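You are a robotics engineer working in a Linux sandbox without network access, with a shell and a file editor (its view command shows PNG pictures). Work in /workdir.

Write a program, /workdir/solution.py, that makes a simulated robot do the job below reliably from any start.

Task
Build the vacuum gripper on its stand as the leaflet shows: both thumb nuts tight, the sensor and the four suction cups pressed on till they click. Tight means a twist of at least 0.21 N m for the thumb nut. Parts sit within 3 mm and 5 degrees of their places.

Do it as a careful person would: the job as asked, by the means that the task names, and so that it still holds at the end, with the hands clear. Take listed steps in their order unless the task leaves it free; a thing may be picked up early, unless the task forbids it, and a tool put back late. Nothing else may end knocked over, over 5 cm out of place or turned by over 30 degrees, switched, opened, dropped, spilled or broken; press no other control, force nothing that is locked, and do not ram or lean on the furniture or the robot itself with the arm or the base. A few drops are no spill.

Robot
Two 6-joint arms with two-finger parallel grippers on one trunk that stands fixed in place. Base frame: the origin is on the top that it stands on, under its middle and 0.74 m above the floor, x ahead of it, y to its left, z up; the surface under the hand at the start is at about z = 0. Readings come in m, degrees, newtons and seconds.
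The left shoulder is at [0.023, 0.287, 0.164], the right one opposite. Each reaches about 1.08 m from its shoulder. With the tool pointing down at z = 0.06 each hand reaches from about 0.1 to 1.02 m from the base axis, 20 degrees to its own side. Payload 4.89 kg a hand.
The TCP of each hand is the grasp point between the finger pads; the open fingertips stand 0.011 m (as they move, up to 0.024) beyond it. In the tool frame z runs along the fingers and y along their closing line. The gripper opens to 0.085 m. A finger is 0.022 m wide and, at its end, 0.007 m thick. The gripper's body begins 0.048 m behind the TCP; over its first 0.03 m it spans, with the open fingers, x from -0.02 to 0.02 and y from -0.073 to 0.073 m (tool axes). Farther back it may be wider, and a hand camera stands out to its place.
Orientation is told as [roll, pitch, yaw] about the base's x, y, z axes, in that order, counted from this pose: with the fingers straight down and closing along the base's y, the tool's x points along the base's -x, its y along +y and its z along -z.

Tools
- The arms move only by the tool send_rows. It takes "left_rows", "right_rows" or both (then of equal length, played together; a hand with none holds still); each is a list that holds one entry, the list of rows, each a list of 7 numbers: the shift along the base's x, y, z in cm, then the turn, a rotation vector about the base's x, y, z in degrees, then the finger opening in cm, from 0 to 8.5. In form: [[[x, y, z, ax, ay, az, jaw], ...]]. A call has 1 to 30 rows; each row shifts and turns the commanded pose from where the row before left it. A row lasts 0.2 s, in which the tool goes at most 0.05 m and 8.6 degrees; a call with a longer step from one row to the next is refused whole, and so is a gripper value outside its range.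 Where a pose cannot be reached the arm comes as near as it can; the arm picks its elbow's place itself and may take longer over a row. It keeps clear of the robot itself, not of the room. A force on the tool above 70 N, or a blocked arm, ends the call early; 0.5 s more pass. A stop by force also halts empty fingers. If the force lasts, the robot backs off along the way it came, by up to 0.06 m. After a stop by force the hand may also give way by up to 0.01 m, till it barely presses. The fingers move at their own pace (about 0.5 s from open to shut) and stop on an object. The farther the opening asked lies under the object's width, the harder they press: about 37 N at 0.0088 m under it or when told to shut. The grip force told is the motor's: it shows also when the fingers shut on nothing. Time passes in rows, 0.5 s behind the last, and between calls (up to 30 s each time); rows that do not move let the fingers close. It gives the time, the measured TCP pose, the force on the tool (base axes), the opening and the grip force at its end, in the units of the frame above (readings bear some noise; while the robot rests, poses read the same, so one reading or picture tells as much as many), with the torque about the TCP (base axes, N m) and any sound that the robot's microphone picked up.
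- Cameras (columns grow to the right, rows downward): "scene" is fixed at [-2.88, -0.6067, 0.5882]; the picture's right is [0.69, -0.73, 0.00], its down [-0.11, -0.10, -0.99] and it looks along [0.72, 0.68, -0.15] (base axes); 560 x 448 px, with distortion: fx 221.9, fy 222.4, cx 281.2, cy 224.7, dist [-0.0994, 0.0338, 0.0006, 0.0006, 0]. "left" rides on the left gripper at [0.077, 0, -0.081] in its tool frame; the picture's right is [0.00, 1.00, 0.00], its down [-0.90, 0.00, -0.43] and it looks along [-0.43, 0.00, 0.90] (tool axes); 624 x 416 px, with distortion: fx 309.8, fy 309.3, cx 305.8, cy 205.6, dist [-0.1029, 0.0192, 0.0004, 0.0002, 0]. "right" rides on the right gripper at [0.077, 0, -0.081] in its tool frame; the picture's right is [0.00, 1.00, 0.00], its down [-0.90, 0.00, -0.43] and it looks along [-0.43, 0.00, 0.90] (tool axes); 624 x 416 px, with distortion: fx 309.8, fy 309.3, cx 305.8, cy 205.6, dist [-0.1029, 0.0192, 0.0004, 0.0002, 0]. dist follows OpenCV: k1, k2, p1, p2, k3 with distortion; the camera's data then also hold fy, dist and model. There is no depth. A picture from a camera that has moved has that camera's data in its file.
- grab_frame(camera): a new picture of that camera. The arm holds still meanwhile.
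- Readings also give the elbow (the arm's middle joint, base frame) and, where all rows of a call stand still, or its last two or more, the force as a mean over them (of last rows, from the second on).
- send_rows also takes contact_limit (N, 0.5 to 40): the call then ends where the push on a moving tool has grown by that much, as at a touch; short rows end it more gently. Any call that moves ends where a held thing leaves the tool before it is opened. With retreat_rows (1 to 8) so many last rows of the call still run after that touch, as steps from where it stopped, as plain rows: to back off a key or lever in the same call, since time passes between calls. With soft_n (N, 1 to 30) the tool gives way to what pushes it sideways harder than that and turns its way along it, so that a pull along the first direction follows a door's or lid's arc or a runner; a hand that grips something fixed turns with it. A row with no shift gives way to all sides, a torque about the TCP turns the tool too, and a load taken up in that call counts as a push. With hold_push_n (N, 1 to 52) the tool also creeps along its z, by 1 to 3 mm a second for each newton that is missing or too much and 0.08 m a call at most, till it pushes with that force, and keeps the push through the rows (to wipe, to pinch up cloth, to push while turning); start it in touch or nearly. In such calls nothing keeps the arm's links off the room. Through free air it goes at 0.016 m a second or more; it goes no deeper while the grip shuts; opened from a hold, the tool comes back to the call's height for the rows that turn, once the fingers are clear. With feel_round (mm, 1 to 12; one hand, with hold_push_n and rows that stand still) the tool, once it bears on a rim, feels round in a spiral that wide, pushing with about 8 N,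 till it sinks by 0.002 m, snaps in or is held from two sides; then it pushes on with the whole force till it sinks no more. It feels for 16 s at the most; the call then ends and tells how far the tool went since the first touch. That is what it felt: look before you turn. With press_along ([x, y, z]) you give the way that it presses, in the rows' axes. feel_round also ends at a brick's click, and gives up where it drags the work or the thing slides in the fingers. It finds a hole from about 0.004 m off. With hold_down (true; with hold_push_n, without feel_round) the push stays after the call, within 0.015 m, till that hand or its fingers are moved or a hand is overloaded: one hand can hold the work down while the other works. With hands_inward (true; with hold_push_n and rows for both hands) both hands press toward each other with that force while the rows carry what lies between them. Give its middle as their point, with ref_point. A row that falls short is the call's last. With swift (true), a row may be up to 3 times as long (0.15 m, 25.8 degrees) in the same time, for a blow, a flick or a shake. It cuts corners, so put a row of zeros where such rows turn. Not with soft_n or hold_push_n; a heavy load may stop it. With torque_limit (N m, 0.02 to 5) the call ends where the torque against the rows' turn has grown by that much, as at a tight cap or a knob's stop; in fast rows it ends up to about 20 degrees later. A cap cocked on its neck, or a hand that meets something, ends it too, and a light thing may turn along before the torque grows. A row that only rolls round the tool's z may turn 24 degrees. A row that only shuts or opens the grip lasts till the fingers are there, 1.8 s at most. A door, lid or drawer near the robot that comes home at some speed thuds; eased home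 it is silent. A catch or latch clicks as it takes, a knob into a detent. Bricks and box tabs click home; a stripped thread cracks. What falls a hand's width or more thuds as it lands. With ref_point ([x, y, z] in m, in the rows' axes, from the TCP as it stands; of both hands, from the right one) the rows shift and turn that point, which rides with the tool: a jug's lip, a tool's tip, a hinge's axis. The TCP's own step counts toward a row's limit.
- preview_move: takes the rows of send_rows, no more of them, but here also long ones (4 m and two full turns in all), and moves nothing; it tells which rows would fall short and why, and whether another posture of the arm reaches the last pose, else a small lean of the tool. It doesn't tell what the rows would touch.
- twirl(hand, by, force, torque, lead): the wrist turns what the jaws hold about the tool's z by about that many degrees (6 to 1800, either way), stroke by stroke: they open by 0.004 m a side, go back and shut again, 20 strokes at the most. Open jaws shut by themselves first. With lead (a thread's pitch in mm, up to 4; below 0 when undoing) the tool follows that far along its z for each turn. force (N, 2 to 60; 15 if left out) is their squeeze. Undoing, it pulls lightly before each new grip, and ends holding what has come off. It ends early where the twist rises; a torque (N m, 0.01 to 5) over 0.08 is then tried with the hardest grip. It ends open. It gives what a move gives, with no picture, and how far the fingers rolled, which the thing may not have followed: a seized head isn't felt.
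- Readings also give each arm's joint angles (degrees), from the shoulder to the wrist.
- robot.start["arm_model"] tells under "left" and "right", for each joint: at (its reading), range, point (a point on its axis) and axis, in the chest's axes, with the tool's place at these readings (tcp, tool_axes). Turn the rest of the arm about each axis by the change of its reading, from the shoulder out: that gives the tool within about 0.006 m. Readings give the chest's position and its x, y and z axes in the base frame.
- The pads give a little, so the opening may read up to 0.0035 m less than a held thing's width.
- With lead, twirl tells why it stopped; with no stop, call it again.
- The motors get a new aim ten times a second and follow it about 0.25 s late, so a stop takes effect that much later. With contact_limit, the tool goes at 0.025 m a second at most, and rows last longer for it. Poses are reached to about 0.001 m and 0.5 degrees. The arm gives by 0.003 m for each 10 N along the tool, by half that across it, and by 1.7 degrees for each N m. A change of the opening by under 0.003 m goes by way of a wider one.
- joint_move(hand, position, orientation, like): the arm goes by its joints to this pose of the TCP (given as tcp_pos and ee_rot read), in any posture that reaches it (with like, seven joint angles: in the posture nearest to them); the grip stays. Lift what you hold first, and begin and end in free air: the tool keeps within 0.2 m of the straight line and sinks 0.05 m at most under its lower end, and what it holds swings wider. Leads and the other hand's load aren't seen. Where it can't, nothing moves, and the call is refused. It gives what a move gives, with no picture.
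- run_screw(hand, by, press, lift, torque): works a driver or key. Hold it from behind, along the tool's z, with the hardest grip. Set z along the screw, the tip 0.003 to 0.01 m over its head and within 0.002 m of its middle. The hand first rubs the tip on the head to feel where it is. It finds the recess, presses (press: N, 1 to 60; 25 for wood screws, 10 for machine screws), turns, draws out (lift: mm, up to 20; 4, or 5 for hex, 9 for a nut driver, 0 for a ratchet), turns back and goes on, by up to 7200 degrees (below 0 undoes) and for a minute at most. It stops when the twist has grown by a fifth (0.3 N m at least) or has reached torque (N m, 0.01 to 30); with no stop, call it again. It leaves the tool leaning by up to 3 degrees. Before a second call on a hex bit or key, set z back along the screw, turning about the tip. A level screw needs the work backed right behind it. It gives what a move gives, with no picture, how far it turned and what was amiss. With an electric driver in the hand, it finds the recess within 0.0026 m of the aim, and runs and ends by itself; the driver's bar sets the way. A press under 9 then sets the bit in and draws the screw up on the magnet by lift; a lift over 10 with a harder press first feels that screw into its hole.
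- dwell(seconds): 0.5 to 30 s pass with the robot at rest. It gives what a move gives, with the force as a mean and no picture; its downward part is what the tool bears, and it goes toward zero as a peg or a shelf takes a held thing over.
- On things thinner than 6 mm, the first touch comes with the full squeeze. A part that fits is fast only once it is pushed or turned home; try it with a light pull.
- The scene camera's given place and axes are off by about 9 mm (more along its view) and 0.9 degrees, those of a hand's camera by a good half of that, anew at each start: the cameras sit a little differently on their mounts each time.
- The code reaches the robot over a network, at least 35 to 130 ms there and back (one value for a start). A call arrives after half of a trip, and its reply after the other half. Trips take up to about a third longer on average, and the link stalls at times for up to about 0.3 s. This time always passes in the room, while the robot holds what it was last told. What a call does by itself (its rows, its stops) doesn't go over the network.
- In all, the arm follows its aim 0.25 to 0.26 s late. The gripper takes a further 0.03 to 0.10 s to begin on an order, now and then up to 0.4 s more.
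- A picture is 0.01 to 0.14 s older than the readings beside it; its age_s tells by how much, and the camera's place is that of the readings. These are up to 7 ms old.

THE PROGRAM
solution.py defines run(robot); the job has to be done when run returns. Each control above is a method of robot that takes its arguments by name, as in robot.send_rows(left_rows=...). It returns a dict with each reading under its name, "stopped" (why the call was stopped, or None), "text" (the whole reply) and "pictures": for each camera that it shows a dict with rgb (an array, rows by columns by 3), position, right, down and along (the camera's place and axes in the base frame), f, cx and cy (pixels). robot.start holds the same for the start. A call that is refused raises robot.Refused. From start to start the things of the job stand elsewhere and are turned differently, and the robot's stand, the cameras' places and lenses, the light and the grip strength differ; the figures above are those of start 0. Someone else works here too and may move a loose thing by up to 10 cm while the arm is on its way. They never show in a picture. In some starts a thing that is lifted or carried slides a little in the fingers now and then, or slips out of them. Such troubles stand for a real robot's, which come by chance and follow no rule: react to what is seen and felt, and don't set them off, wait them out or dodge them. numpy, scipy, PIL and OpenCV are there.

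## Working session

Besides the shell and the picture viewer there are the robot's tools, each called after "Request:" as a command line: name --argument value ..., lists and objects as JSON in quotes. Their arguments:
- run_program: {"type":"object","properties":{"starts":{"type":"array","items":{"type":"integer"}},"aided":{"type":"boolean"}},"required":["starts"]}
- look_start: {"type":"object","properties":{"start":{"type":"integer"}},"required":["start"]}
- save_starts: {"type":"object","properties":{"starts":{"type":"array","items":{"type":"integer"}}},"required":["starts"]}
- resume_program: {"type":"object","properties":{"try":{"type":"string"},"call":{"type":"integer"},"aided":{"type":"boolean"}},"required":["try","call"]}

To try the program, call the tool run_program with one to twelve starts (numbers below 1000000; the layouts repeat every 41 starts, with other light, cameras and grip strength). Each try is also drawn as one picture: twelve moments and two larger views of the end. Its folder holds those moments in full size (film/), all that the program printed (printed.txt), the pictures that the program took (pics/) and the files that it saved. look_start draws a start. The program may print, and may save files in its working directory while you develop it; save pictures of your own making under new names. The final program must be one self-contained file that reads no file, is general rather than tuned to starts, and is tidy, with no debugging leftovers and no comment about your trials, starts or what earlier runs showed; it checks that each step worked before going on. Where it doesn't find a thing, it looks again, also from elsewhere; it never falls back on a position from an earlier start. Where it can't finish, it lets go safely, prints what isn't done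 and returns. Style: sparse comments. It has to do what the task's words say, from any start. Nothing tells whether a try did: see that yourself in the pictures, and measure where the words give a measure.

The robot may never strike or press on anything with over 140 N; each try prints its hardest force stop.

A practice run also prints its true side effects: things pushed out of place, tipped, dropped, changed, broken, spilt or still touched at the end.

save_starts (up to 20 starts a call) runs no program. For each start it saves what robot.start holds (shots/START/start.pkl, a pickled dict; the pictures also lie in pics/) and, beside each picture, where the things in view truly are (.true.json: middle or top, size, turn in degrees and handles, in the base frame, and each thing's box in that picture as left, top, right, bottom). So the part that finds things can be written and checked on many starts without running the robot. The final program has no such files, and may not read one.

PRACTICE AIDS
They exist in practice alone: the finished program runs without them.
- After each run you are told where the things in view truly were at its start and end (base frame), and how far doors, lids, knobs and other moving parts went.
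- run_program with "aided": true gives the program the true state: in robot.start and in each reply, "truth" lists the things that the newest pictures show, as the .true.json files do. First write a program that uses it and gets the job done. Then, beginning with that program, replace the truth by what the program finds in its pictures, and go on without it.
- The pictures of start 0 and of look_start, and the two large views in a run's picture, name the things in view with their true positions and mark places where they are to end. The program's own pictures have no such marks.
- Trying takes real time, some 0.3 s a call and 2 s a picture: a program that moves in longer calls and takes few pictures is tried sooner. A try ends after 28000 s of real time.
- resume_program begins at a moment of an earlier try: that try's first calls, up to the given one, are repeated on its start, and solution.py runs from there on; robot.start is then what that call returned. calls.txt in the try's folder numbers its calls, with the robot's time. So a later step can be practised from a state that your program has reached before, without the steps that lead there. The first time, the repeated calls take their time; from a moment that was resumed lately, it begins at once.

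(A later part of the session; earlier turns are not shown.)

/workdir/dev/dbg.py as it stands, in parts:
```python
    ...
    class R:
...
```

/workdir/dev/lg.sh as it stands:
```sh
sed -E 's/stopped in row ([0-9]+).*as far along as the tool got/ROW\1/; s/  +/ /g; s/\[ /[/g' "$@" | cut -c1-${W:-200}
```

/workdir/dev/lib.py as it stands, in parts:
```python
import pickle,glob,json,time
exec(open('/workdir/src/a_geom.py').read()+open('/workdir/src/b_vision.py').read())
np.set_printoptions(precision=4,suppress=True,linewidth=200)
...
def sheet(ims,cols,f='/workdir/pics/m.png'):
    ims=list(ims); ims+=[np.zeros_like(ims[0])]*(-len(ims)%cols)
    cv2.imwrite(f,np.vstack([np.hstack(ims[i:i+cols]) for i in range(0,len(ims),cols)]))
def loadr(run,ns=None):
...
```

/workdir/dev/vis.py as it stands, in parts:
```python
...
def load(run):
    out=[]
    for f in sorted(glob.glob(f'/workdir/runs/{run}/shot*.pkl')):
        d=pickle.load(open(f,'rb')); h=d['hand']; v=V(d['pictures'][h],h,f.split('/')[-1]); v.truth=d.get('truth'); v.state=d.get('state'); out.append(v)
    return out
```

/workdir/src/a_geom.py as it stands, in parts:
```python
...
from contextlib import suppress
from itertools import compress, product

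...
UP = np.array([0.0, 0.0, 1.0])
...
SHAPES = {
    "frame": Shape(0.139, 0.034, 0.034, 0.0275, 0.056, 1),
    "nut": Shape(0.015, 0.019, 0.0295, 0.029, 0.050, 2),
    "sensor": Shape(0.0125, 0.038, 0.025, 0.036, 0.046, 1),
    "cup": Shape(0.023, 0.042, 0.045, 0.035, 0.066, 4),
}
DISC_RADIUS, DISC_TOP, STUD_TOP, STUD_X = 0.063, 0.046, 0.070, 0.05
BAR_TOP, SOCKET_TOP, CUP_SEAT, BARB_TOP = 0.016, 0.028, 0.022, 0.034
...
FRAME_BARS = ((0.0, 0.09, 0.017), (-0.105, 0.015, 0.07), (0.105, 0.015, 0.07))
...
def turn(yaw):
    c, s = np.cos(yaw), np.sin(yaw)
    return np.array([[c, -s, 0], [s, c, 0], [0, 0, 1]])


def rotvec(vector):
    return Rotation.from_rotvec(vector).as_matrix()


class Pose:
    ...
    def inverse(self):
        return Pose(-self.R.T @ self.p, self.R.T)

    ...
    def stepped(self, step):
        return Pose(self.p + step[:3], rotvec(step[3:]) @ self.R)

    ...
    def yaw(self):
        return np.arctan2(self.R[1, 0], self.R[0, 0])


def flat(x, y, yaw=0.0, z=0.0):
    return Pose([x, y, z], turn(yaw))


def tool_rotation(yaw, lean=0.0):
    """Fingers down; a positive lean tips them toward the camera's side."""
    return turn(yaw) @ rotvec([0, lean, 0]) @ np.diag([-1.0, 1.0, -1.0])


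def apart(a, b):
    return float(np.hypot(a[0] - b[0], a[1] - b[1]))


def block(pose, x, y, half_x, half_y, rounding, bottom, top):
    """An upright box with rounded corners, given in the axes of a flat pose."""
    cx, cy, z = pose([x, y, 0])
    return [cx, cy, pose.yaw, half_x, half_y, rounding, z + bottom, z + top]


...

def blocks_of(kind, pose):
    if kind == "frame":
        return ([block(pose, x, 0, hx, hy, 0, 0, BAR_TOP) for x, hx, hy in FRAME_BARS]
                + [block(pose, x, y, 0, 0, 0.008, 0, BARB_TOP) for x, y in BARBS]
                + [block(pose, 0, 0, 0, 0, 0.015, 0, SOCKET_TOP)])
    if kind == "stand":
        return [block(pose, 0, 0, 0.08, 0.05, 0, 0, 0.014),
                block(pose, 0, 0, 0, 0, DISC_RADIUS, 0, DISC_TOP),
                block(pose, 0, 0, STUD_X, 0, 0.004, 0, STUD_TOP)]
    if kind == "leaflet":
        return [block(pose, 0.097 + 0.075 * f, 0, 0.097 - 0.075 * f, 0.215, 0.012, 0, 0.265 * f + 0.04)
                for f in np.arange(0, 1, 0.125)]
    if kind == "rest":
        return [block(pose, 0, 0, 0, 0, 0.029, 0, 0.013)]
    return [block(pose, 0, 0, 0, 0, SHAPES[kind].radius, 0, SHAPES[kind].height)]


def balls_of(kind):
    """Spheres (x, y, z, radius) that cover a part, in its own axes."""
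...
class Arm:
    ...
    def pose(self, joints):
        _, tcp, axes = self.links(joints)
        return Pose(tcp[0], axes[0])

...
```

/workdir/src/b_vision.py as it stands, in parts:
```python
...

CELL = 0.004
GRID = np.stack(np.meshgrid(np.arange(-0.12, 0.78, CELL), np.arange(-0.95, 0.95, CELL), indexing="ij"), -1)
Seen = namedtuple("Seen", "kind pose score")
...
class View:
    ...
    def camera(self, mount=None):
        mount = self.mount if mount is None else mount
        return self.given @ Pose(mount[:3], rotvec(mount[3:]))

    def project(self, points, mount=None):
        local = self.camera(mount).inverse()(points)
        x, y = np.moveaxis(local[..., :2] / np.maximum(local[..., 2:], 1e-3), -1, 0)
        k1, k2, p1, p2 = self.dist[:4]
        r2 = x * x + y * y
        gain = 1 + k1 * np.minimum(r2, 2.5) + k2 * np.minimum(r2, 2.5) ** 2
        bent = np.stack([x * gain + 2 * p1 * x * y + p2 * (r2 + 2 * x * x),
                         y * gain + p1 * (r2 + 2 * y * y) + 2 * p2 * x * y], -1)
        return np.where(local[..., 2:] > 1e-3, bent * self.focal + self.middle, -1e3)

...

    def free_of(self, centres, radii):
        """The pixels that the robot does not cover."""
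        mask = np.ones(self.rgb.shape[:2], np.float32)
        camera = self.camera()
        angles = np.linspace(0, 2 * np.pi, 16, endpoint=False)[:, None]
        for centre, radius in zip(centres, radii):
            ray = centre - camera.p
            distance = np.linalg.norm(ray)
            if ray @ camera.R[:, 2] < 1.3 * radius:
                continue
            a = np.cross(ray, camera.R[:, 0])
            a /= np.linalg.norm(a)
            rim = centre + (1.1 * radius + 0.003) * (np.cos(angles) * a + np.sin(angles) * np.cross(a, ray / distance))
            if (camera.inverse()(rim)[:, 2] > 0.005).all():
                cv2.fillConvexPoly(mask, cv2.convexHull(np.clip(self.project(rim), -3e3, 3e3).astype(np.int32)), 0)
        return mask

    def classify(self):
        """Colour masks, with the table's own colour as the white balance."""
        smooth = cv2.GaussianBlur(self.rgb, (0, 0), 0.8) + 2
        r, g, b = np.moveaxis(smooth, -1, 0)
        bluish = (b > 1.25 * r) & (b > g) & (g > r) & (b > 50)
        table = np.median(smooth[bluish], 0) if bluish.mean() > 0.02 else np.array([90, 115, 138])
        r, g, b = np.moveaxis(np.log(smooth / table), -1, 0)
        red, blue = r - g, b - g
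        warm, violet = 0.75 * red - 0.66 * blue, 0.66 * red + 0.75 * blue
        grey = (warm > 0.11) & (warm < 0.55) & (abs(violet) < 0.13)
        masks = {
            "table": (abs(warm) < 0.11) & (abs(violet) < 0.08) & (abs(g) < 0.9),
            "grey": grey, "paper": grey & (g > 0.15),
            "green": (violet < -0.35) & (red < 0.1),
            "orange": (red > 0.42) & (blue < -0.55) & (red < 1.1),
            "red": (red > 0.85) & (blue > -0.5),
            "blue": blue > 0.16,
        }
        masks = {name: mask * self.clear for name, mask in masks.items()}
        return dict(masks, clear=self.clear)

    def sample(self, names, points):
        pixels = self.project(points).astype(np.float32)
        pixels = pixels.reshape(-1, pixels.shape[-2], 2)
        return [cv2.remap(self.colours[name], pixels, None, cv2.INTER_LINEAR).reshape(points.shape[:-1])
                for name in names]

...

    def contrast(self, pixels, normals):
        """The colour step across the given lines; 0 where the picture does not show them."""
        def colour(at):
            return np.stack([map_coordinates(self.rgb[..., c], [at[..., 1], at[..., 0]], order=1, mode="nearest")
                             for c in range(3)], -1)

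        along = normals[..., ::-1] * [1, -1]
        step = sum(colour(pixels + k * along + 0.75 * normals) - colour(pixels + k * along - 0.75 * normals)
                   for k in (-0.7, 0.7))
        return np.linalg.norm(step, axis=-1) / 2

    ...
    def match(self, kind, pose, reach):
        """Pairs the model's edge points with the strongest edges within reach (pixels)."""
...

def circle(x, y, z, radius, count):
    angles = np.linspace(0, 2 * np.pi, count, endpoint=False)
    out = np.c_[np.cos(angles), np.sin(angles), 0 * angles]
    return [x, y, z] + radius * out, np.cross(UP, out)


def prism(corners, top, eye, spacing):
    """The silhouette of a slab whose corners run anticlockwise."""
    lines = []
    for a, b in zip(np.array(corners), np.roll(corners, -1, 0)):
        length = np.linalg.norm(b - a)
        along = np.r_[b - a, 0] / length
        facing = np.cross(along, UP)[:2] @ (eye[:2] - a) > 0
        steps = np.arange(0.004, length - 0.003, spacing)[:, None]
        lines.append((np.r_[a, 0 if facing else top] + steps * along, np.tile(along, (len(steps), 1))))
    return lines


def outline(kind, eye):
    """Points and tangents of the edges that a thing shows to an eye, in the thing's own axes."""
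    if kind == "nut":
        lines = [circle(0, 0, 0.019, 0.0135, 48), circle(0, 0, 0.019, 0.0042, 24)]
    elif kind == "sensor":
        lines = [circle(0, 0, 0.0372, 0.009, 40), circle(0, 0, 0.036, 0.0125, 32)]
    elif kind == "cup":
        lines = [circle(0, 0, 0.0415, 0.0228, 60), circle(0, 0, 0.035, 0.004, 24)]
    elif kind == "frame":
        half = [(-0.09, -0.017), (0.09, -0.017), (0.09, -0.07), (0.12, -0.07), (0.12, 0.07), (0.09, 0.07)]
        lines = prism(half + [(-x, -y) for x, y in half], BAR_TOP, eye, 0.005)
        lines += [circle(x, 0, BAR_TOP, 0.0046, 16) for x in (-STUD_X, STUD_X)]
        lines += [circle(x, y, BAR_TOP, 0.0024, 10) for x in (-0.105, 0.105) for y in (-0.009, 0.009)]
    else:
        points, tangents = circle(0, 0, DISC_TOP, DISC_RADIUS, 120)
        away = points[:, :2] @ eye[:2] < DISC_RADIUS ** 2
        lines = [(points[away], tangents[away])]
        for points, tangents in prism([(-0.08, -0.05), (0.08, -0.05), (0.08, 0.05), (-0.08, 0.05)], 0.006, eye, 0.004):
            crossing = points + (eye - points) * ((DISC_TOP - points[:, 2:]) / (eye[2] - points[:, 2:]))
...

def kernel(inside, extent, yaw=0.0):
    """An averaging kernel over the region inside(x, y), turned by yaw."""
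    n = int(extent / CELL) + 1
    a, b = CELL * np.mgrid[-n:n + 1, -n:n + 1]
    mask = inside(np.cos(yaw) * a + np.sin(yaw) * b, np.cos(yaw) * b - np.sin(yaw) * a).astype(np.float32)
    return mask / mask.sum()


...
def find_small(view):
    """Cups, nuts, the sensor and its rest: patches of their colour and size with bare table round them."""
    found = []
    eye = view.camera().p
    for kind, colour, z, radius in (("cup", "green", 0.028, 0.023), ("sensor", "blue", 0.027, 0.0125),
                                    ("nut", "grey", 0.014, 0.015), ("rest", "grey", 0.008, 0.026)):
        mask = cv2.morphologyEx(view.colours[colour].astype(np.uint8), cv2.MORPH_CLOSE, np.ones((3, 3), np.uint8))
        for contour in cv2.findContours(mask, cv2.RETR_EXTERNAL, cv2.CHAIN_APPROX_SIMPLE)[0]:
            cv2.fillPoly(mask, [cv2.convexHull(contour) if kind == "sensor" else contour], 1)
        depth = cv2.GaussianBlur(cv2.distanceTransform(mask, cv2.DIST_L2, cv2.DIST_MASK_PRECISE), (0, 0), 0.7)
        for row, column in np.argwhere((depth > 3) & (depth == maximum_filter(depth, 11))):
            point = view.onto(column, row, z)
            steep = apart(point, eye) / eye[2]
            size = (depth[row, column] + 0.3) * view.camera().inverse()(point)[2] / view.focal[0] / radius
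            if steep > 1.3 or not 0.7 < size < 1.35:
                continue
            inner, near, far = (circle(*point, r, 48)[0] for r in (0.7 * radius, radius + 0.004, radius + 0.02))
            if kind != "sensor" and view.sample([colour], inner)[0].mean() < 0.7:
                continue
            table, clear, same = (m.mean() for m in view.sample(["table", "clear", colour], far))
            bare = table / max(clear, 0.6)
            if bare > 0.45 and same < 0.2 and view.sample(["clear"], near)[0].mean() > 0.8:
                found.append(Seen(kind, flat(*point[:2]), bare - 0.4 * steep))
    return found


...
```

View /workdir/pics/m.png

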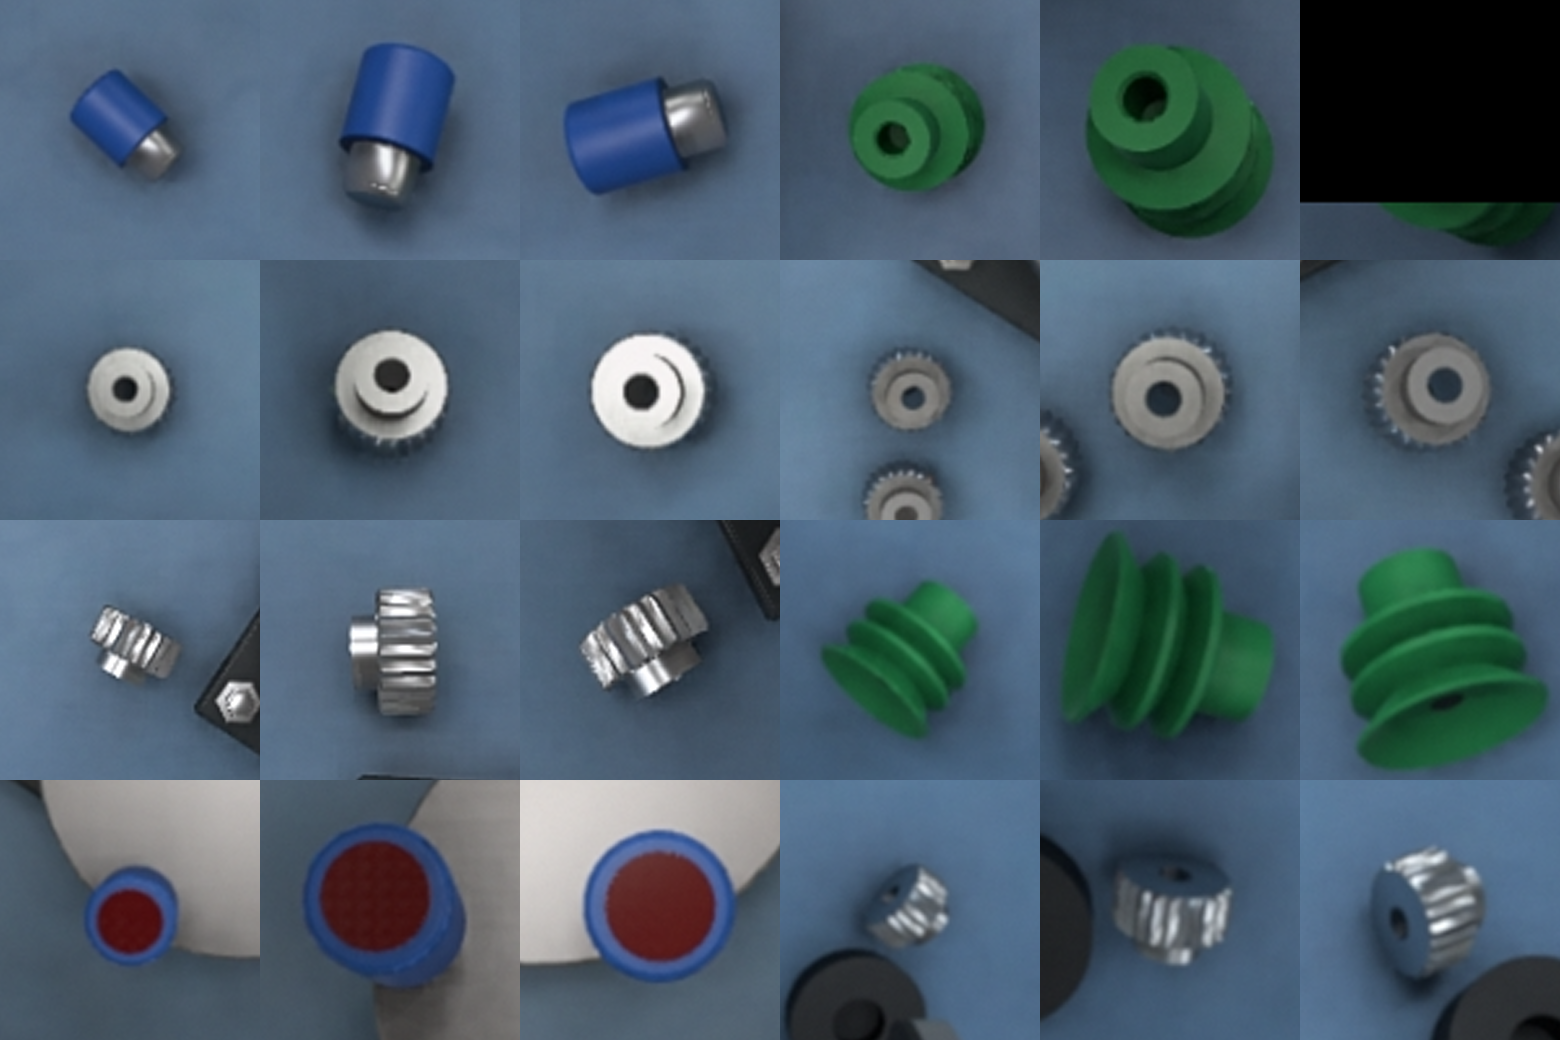

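```bash
cd /workdir && cat > /tmp/prof.py <<'E'
exec(open('dev/lib.py').read())
PROFILES = {
    "nut": [[(0, 0.009), (0.007, 0.009)], [(0.007, 0.015), (0.019, 0.0145)]],
    "sensor": [[(0, 0.0075), (0.003, 0.009), (0.013, 0.009)], [(0.013, 0.0125), (0.036, 0.0125), (0.038, 0.009)]],
    "cup": [[(0, 0.0115), (0.013, 0.0115)], [(0.013, 0.0115), (0.018, 0.02), (0.023, 0.013)],
            [(0.023, 0.013), (0.028, 0.02), (0.034, 0.014)], [(0.034, 0.014), (0.0415, 0.023)]],
}
def tp(t,k):
    H=SHAPES[k].height; R=turn(np.radians(t['yaw']+t.get('dy',0)))@rotvec([0,np.radians(t['tilt']),0]); return Pose(np.array(t['centre'])-R[:,2]*H/2,R)
ims=[]
for run,n,k,at in(('022_start5',74,'sensor',[0.363,-0.423,0]),('022_start9',162,'nut',[0.209,-0.298,0]),('022_start7',98,'cup',[0.36,-0.595,0]),('022_start5',134,'cup',[0.196,-0.376,0]),('022_start6',156,'nut',[0.294,-0.158,0]),('022_start6',182,'nut',[0.271,-0.12,0])):
    v=loadr(run,[n])[0]
    t=min([t for t in v.truth if k in t['name'] and 'rest' not in t['name']],key=lambda t:apart(t['centre'],at)); P=tp(t,k)
    c=v.project(np.array(t['centre'])); sc=4.5; half=58
    M=np.array([[sc,0,-sc*(c[0]-half)],[0,sc,-sc*(c[1]-half)]]); im=cv2.warpAffine(np.clip(v.rgb[...,::-1]*1.4,0,255).astype(np.uint8),M,(int(2*half*sc),)*2,flags=cv2.INTER_CUBIC)
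    for piece in PROFILES[k]:
        for z,r in piece:
            for q in v.project(P(circle(0,0,z,r,40)[0])): cv2.circle(im,tuple(np.round(M@[*q,1]).astype(int).tolist()),1,(255,0,255),-1)
    ims.append(im)
for run,at in(('021_start1',[0.2035,0.6928,0.014]),('021_start3',[0.1671,-0.6953,0.014])):
    for v in loadr(run,range(53,116)):
        if any(s.kind=='nut' and apart(s.pose.p,at)<0.02 for s in find_small(v)):
            im=v.rgb[...,::-1].astype(np.uint8).copy(); cv2.circle(im,tuple(v.project(np.array(at)).astype(int).tolist()),25,(0,255,255),1); print(run,v.n,v.camera().p)
            o=np.zeros_like(ims[0]); o[:348]=cv2.resize(im,(522,348)); ims.append(o); break
sheet(ims,3)
E
python3 /tmp/prof.py
```

```text
(no output)
```

View /workdir/pics/m.png

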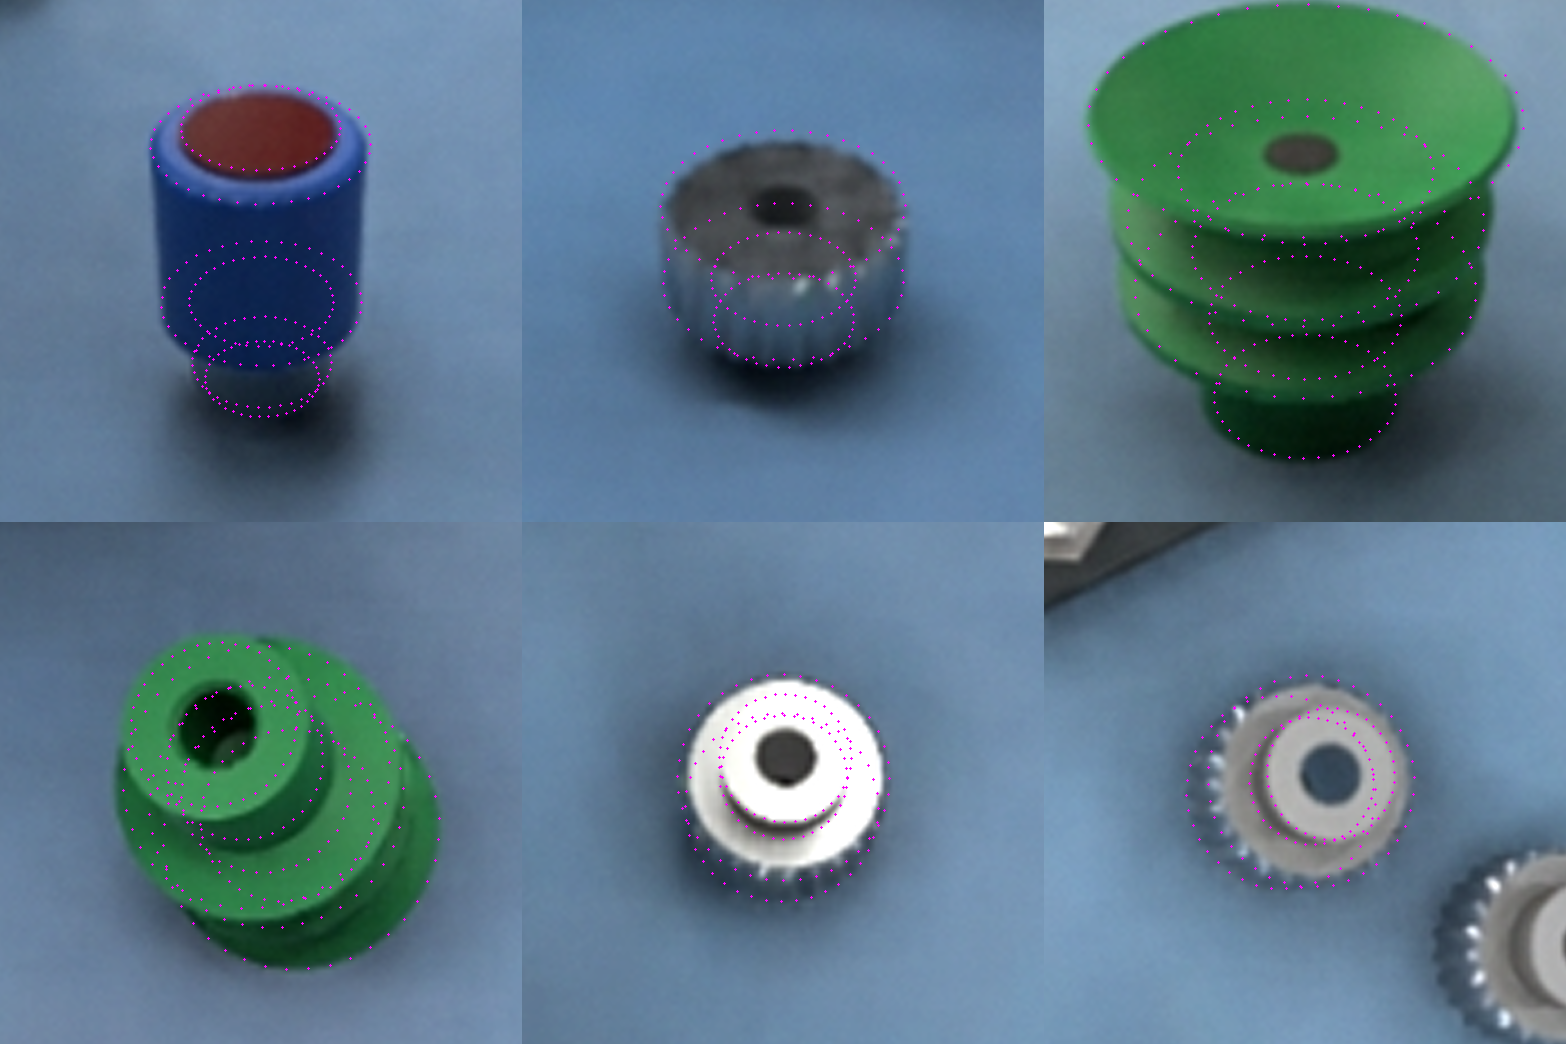

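```bash
cd /workdir && cat > /tmp/fp.py <<'E'
exec(open('dev/lib.py').read())
ims=[]
for run in('021_start1','021_start3'):
    for v in loadr(run,range(0,116)):
        for s in find_small(v):
          if s.kind=='nut' and abs(s.pose.p[1])>0.6:
            im=v.rgb[...,::-1].astype(np.uint8).copy(); cv2.circle(im,tuple(v.project(s.pose.p).astype(int).tolist()),25,(0,255,255),1); print(run,v.n,v.camera().p,s.pose.p); ims.append(im)
if ims: sheet(ims[:4],2)
E
python3 /tmp/fp.py; W=190 sh dev/lg.sh runs/021_start1/log.txt | grep STEP | head -3; W=190 sh dev/lg.sh runs/021_start3/log.txt | grep STEP | head -4
```

```text
021_start1 7 [0.2411 0.1396 0.5254] [0.1922 0.7071 0.    ]
021_start1 7 [0.2411 0.1396 0.5254] [0.194  0.7071 0.    ]
021_start3 14 [ 0.2218 -0.1634  0.5207] [ 0.1703 -0.6908  0.    ]
[0] STEP finding the stand and the parts 0.0 []
[53] STEP the frame 87.4 [('f', 34, 27), ('c', 18, -4), ('c', 5, -22), ('s', 30, -13), ('n', 20, -21), ('n', 20, -36), ('n', 20, 69), ('c', 42, -16), ('c', 29, -46)]
[91] STEP thumb nut 1 164.7 [('c', 18, -4), ('c', 5, -22), ('n', 20, -21), ('n', 20, -36), ('n', 20, 69), ('c', 42, -16), ('c', 29, -46), ('s', 30, -21)]
[0] STEP finding the stand and the parts 0.0 []
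[53] STEP the frame 91.4 [('f', 28, 29), ('c', 9, -4), ('n', 37, -2), ('c', 17, -28), ('s', 35, -14), ('n', 18, -14), ('c', 26, -52), ('c', 35, -41), ('n', 17, -70)]
[91] STEP thumb nut 1 172.8 [('c', 9, -5), ('n', 37, -2), ('c', 17, -28), ('s', 35, -14), ('c', 26, -52), ('c', 35, -41), ('n', 17, -70), ('n', 23, -18)]
[114] STEP thumb nut 2 345.9 [('c', 9, -5), ('c', 17, -28), ('s', 35, -15), ('c', 26, -52), ('c', 35, -41), ('n', 17, -70), ('n', 23, -18)]
```

View /workdir/pics/m.png

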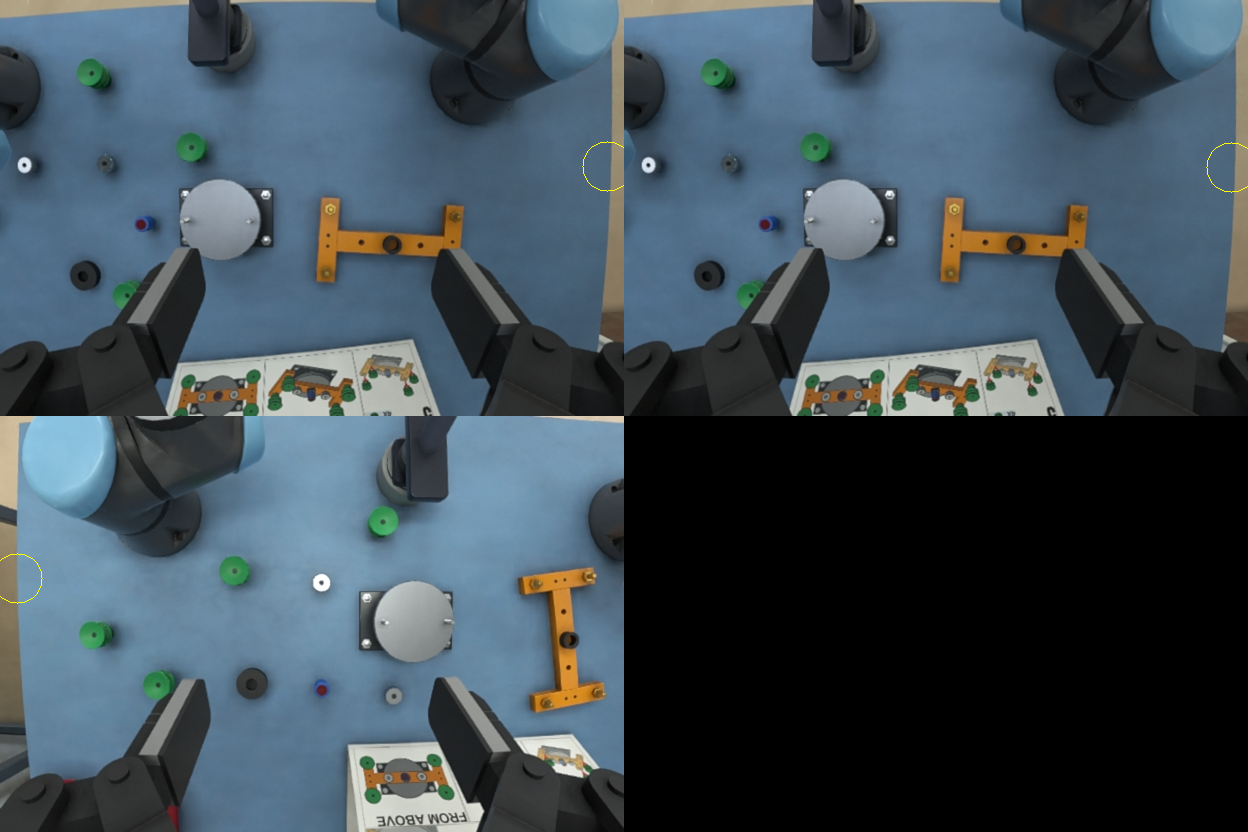

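```bash
cd /workdir && python3 - <<'E'
p='src/a_geom.py'; s=open(p).read()
s=s.replace('''DISC_RADIUS, DISC_TOP''','''# The round parts as convex pieces, each a list of rings (height, radius).
PROFILES = {
    "nut": [[(0, 0.009), (0.007, 0.009)], [(0.007, 0.0148), (0.019, 0.0148)]],
    "sensor": [[(0, 0.008), (0.013, 0.009)], [(0.013, 0.0125), (0.036, 0.0125), (0.038, 0.009)]],
    "cup": [[(0, 0.012), (0.013, 0.012)], [(0.013, 0.012), (0.018, 0.0205), (0.023, 0.014)],
            [(0.023, 0.014), (0.028, 0.0205), (0.034, 0.015)], [(0.034, 0.015), (0.0415, 0.0228)]],
}
DISC_RADIUS, DISC_TOP''',1)
s=s.replace('''def blocks_of(kind, pose):
    if kind == "frame":''','''def circle(x, y, z, radius, count):
    """Points and tangents."""
    angles = np.linspace(0, 2 * np.pi, count, endpoint=False)
    out = np.c_[np.cos(angles), np.sin(angles), 0 * angles]
    return [x, y, z] + radius * out, np.cross(UP, out)


def block_points(b):
    """Points round a block's foot and top."""
    x, y, yaw, half_x, half_y, rounding, bottom, top = b
    out = circle(0, 0, 0, 1, 64)[0]
    ring = flat(x, y, yaw)(out / abs(out).max(1, keepdims=True) * [half_x, half_y, 0] + rounding * out)
    return np.vstack([ring + bottom * UP, ring + top * UP])


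@lru_cache
def pieces_of(kind):
    """Convex point sets that make up a part, in its own axes."""
    if kind == "frame":
        return [block_points(b)[::8] for b in blocks_of(kind, flat(0, 0))[:len(FRAME_BARS)]]
    return [np.vstack([circle(0, 0, z, radius, 20)[0] for z, radius in rings]) for rings in PROFILES[kind]]


def middle_of(kind, pose):
    return pose(SHAPES[kind].height / 2 * UP)


def lowest(kind, pose):
    return pose(np.vstack(pieces_of(kind)))[:, 2].min()


def blocks_of(kind, pose):
    if pose.tilt > 0.01:
        return [block(flat(*pose(ball[:3])[:2]), 0, 0, 0, 0, ball[3], 0, pose(ball[:3])[2] + ball[3])
                for ball in balls_of(kind)]
    if kind == "frame":''')
s=s.replace('''        return np.arctan2(self.R[1, 0], self.R[0, 0])
''','''        return np.arctan2(-self.R[0, 1], self.R[1, 1])

    @property
    def tilt(self):
        return np.arccos(np.clip(self.R[2, 2], -1, 1))
''')
s=s.replace('''def tool_rotation(''','''def tipped(angle):
    return Pose([0, 0, 0], rotvec([0, angle, 0]))


def tool_rotation(''')
s=s.replace("from itertools","from functools import lru_cache\nfrom itertools")
open(p,'w').write(s)

p='src/b_vision.py'; s=open(p).read()
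a=s.index('def circle('); b=s.index('def prism(')
s=s[:a]+s[b:]
a=s.index('    def free_of('); b=s.index('    def classify(')
s=s[:a]+'''    def cover(self, pieces):
        """The pixels that convex point sets cover."""
        mask = np.zeros(self.rgb.shape[:2], np.uint8)
        pixels = np.clip(16 * self.project(np.vstack(pieces)), -5e4, 5e4)
        for piece in np.split(pixels, np.cumsum([len(points) for points in pieces[:-1]])):
            piece = piece[(piece != 16 * BEHIND).any(1)]
            if len(piece) > 2:
                cv2.fillConvexPoly(mask, cv2.convexHull(piece.astype(np.int32)), 1, shift=4)
        return mask

    def free_of(self, centres, radii):
        """The pixels that the robot's spheres do not cover."""
        camera = self.camera()
        rims = []
        for centre, radius in zip(centres, radii):
            ray = centre - camera.p
            if ray @ camera.R[:, 2] > 1.3 * radius:
                axes = np.linalg.svd(ray[None])[2][[1, 2, 0]]
                rim = centre + circle(0, 0, 0, 1.1 * radius + 0.003, 16)[0] @ axes
                if (camera.inverse()(rim)[:, 2] > 0.005).all():
                    rims.append(rim)
        return 1 - self.cover(rims).astype(np.float32)

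'''+s[b:]
s=s.replace("bent * self.focal + self.middle, -1e3)","bent * self.focal + self.middle, BEHIND)")
s=s.replace("CELL = 0.004\n","CELL, BEHIND = 0.004, -1e3\n")
s=s.replace('''    def contrast(self''','''    def evidence(self, kind, known, alike):
        """Positive where a pixel shows such a part, negative where it shows the ground.

        Within the known blocks metal counts for nothing, within those that look alike no colour does."""
        c = self.colours
        metal = cv2.morphologyEx(c["grey"], cv2.MORPH_CLOSE, np.ones((3, 3)))
        metal = cv2.morphologyEx(metal, cv2.MORPH_OPEN, np.ones((4, 4))) * (1 - self.cover([block_points(b) for b in known]))
        own = {"cup": c["green"], "sensor": np.maximum(c["blue"], np.maximum(c["red"], 0.5 * metal)), "nut": metal, "frame": c["orange"]}[kind]
        ground = np.maximum(c["table"], c["orange"]) * (0.4 if kind == "nut" else 0.8) + 0.2
        return np.where(own > 0, own * (1 - self.cover([block_points(b) for b in alike])), -ground) * self.clear

    def contrast(self''')
s=s.replace('''            if bare > 0.45 and same < 0.2 and view.sample(["clear"], near)[0].mean() > 0.8:''','''            inside = (abs(view.project(far) / view.middle - 1) < 1).all()
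            if inside and bare > 0.45 and same < 0.2 and view.sample(["clear"], near)[0].mean() > 0.8:''')
s=s.replace('''def kernel(''','''def silhouette_score(views, evidence, kind, pose):
    """How much of a part's silhouette the pictures bear out, from -1 to 1."""
    pieces = [pose(points) for points in pieces_of(kind)]
    return np.mean([cv2.mean(image, view.cover(pieces))[0] for view, image in zip(views, evidence)])


def fit_silhouette(views, evidence, kind, pose, steps, rounds):
    """A pattern search, in ever smaller steps, for the pose whose silhouette holds the most evidence."""
    middle = Pose(SHAPES[kind].height / 2 * UP)
    pose = pose @ middle

    def worth(candidate):
        candidate = candidate @ middle.inverse()
        pieces = [candidate(points) for points in pieces_of(kind)]
        masks = [view.cover(pieces) for view in views]
        return sum(cv2.mean(image, mask)[0] * cv2.countNonZero(mask) for image, mask in zip(evidence, masks))

    moves = [sign * move for move in np.diag(steps) if move.any() for sign in (1, -1)]
    best = worth(pose)
    for scale in 0.5 ** np.arange(rounds):
        for _ in range(6):
            before = best
            for move in moves:
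                value = worth(pose.stepped(scale * move))
                if value > best:
                    best, pose = value, pose.stepped(scale * move)
            if best == before:
                break
    return pose @ middle.inverse(), best


def find_tumbled(views, evidence, kind, near):
    """A small part's pose, whatever way up and however high it lies."""
    shape = SHAPES[kind]
    points = np.mgrid[-0.06:0.06:0.004, -0.06:0.06:0.004, 0.01:0.1:0.004].reshape(3, -1).T + [*near[:2], 0]
    votes = -3 * np.linalg.norm(points - near, axis=1)
    for view, image in zip(views, evidence):
        size = int(1.6 * shape.radius * view.focal[0] / np.linalg.norm(near - view.camera().p)) | 1
        votes += map_coordinates(cv2.blur(np.maximum(image, 0), (size, size)), view.project(points).T[::-1], order=1)
    starts = [tipped(0), tipped(np.pi)] + [flat(0, 0, yaw) @ tipped(1.4) for yaw in np.arange(0, 6.2, np.pi / 3)]
    starts = [Pose(points[votes.argmax()] - shape.height / 2 * start.R[:, 2], start.R) for start in starts]
    steps = np.array([0.004] * 3 + [0.3] * 3)
    fits = sorted((fit_silhouette(views, evidence, kind, start, steps, 2) for start in starts), key=lambda fit: -fit[1])
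    return max((fit_silhouette(views, evidence, kind, fit[0], steps / 3, 3) for fit in fits[:3]), key=lambda fit: fit[1])[0]


def kernel(''')
open(p,'w').write(s)
E
cat > dev/t8.py <<'E'
exec(open('/workdir/dev/lib.py').read())
import re,sys
def cases():
  for s in (5,6,7,9):
    run=f'022_start{s}'; fs=sorted(int(f[-7:-4]) for f in glob.glob(f'runs/{run}/v*.pkl'))
    d,_=pickle.load(open(sorted(glob.glob(f'runs/{run}/cp*.pkl'))[-1],'rb')); stand=Pose(*d['stand'][2]['pose'][1:])
    for l in open(f'runs/{run}/log.txt'):
        m=re.match(r'\[(\d+)\] dropped (\w+) \[(.*)\]',l)
        if not m or m.group(2)=='frame': continue
        k=m.group(2); at=np.array(m.group(3).split(),float); vs=loadr(run,[n for n in fs if n>int(m.group(1))][:3])
        T={(t['name'],tuple(np.round(t['centre'],2))):t for v in vs for t in v.truth}.values()
        t=min([t for t in T if k in t['name'] and 'rest' not in t['name']],key=lambda t:np.linalg.norm(t['centre']-at))
        others=[(o['name'].split()[-1],flat(*o['centre'][:2])) for o in T if o is not t and o['name'].split()[-1] in PROFILES and apart(o['centre'],t['centre'])>0.015]
        known=d['furniture']+blocks_of('stand',stand)+[b for o in others for b in blocks_of(*o)]
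        alike=[b for b in d['furniture'] if b[7]>0.02]+[b for o in others if o[0]==k for b in blocks_of(*o)]
        vs=[v for v in vs if (abs(v.project(np.array(t['centre']))/v.middle-1)<0.95).all()]
        yield s,k,t,vs,known,alike
if __name__=='__main__':
  ims=[]
  for s,k,t,vs,known,alike in cases():
    if len(vs)<2 or (len(sys.argv)>1 and k not in sys.argv[1:]): continue
    t0=time.time(); ev=[v.evidence(k,known,alike) for v in vs]
    P=find_tumbled(vs,ev,k,np.r_[t['centre'][:2],0.015]+[0.01,-0.008,0]); a=P.R[:,2]
    print(s,k,len(vs),'true tilt',t['tilt'],'yaw',t['yaw'],'| tilt',round(np.degrees(P.tilt)),'head',round(np.degrees(np.arctan2(a[1],a[0]))),'err',((middle_of(k,P)-t['centre'])*1e3).round(1),'low',round(1e3*lowest(k,P),1),'score',round(silhouette_score(vs,ev,k,P),2),round(time.time()-t0,1),'s')
    if k!='cup' or t['tilt']:
      for v,e in zip(vs[-2:],ev[-2:]):
        c=v.project(np.array(t['centre'])); sc=2; half=45; M=np.array([[sc,0,-sc*(c[0]-half)],[0,sc,-sc*(c[1]-half)]])
        for im in(v.rgb[...,::-1].astype(np.uint8),np.dstack([(127+127*e).astype(np.uint8)]*3)):
            im=cv2.warpAffine(im,M,(180,180)); m=cv2.warpAffine(v.cover([P(p) for p in pieces_of(k)]),M,(180,180))
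            cv2.drawContours(im,cv2.findContours(m,0,1)[0],-1,(255,0,255),1); ims.append(im)
  sheet(ims,8)
E
python3 dev/t8.py
```

```text
5 sensor 3 true tilt 90 yaw 124.0 | tilt 79 head -148 err [-2.3 -1.7 -6. ] low -6.3 score 0.8 1.5 s
5 nut 3 true tilt 0 yaw 92.0 | tilt 124 head -130 err [1.7 2.  4. ] low -3.5 score 0.86 1.2 s
5 cup 2 true tilt 180 yaw -12.0 | tilt 179 head 0 err [0.  0.  1.7] low 1.6 score 0.99 0.9 s
5 cup 3 true tilt 0 yaw 140.0 | tilt 22 head 108 err [ 2.  -5.   5.3] low 2.4 score 0.93 1.5 s
5 cup 3 true tilt 0 yaw 31.0 | tilt 0 head 0 err [-0.3  0.3  2.3] low 2.3 score 0.95 1.4 s
6 cup 3 true tilt 0 yaw -64.0 | tilt 0 head 0 err [ 0.7 -0.7  2.7] low 2.7 score 0.96 1.7 s
6 cup 3 true tilt 0 yaw 9.0 | tilt 1 head 90 err [ 0.  -0.3  3. ] low 2.7 score 0.96 1.8 s
6 cup 3 true tilt 0 yaw 160.0 | tilt 0 head 0 err [0.7 0.  2.7] low 2.7 score 0.96 1.8 s
6 sensor 3 true tilt 90 yaw -112.0 | tilt 115 head -21 err [ 1.3 -1.7  2.3] low -3.1 score 0.61 1.3 s
6 nut 3 true tilt 180 yaw 60.0 | tilt 132 head -138 err [ 2. -0. -4.] low -11.3 score 0.86 0.8 s
6 nut 3 true tilt 180 yaw 146.0 | tilt 164 head -1 err [ 2.7 -1.3 -6.7] low -9.8 score 0.82 1.1 s
6 cup 3 true tilt 0 yaw 177.0 | tilt 0 head 0 err [ 0.  -0.7  1.7] low 1.7 score 0.96 1.5 s
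7 cup 3 true tilt 0 yaw -71.0 | tilt 2 head -44 err [-1.   0.7  0. ] low -0.4 score 0.98 1.6 s
7 sensor 3 true tilt 0 yaw 81.0 | tilt 5 head 92 err [-0.3 -0.7 -2.3] low 43.0 score 0.91 2.1 s
7 cup 3 true tilt 0 yaw 99.0 | tilt 0 head 0 err [-0.3  0.7  2. ] low 2.0 score 0.96 1.6 s
7 cup 3 true tilt 180 yaw -151.0 | tilt 177 head 69 err [-0.7  1.   3.7] low 3.0 score 0.95 1.8 s
7 nut 3 true tilt 90 yaw -175.0 | tilt 95 head 94 err [0.7 0.  0. ] low -0.5 score 0.93 1.5 s
7 cup 3 true tilt 0 yaw 56.0 | tilt 0 head 0 err [-0.3  0.3  2.3] low 2.3 score 0.96 1.8 s
9 cup 3 true tilt 0 yaw -140.0 | tilt 19 head 115 err [ 2. -4.  6.] low 3.3 score 0.94 1.7 s
9 sensor 2 true tilt 90 yaw 117.0 | tilt 113 head -151 err [-2.7 -0.7  2.7] low -2.5 score 0.76 0.7 s
9 cup 3 true tilt 0 yaw 146.0 | tilt 14 head 126 err [ 2.  -2.7  6. ] low 3.7 score 0.94 1.7 s
9 cup 3 true tilt 63 yaw 109.0 | tilt 59 head 1 err [-1.   0.3  2.3] low 2.2 score 0.96 1.5 s
9 nut 3 true tilt 90 yaw 160.0 | tilt 117 head -115 err [ 2.   6.7 -2.3] low -4.8 score 0.73 1.2 s
9 nut 3 true tilt 0 yaw -115.0 | tilt 171 head 139 err [0. 0. 2.] low 0.2 score 0.91 1.1 s
```

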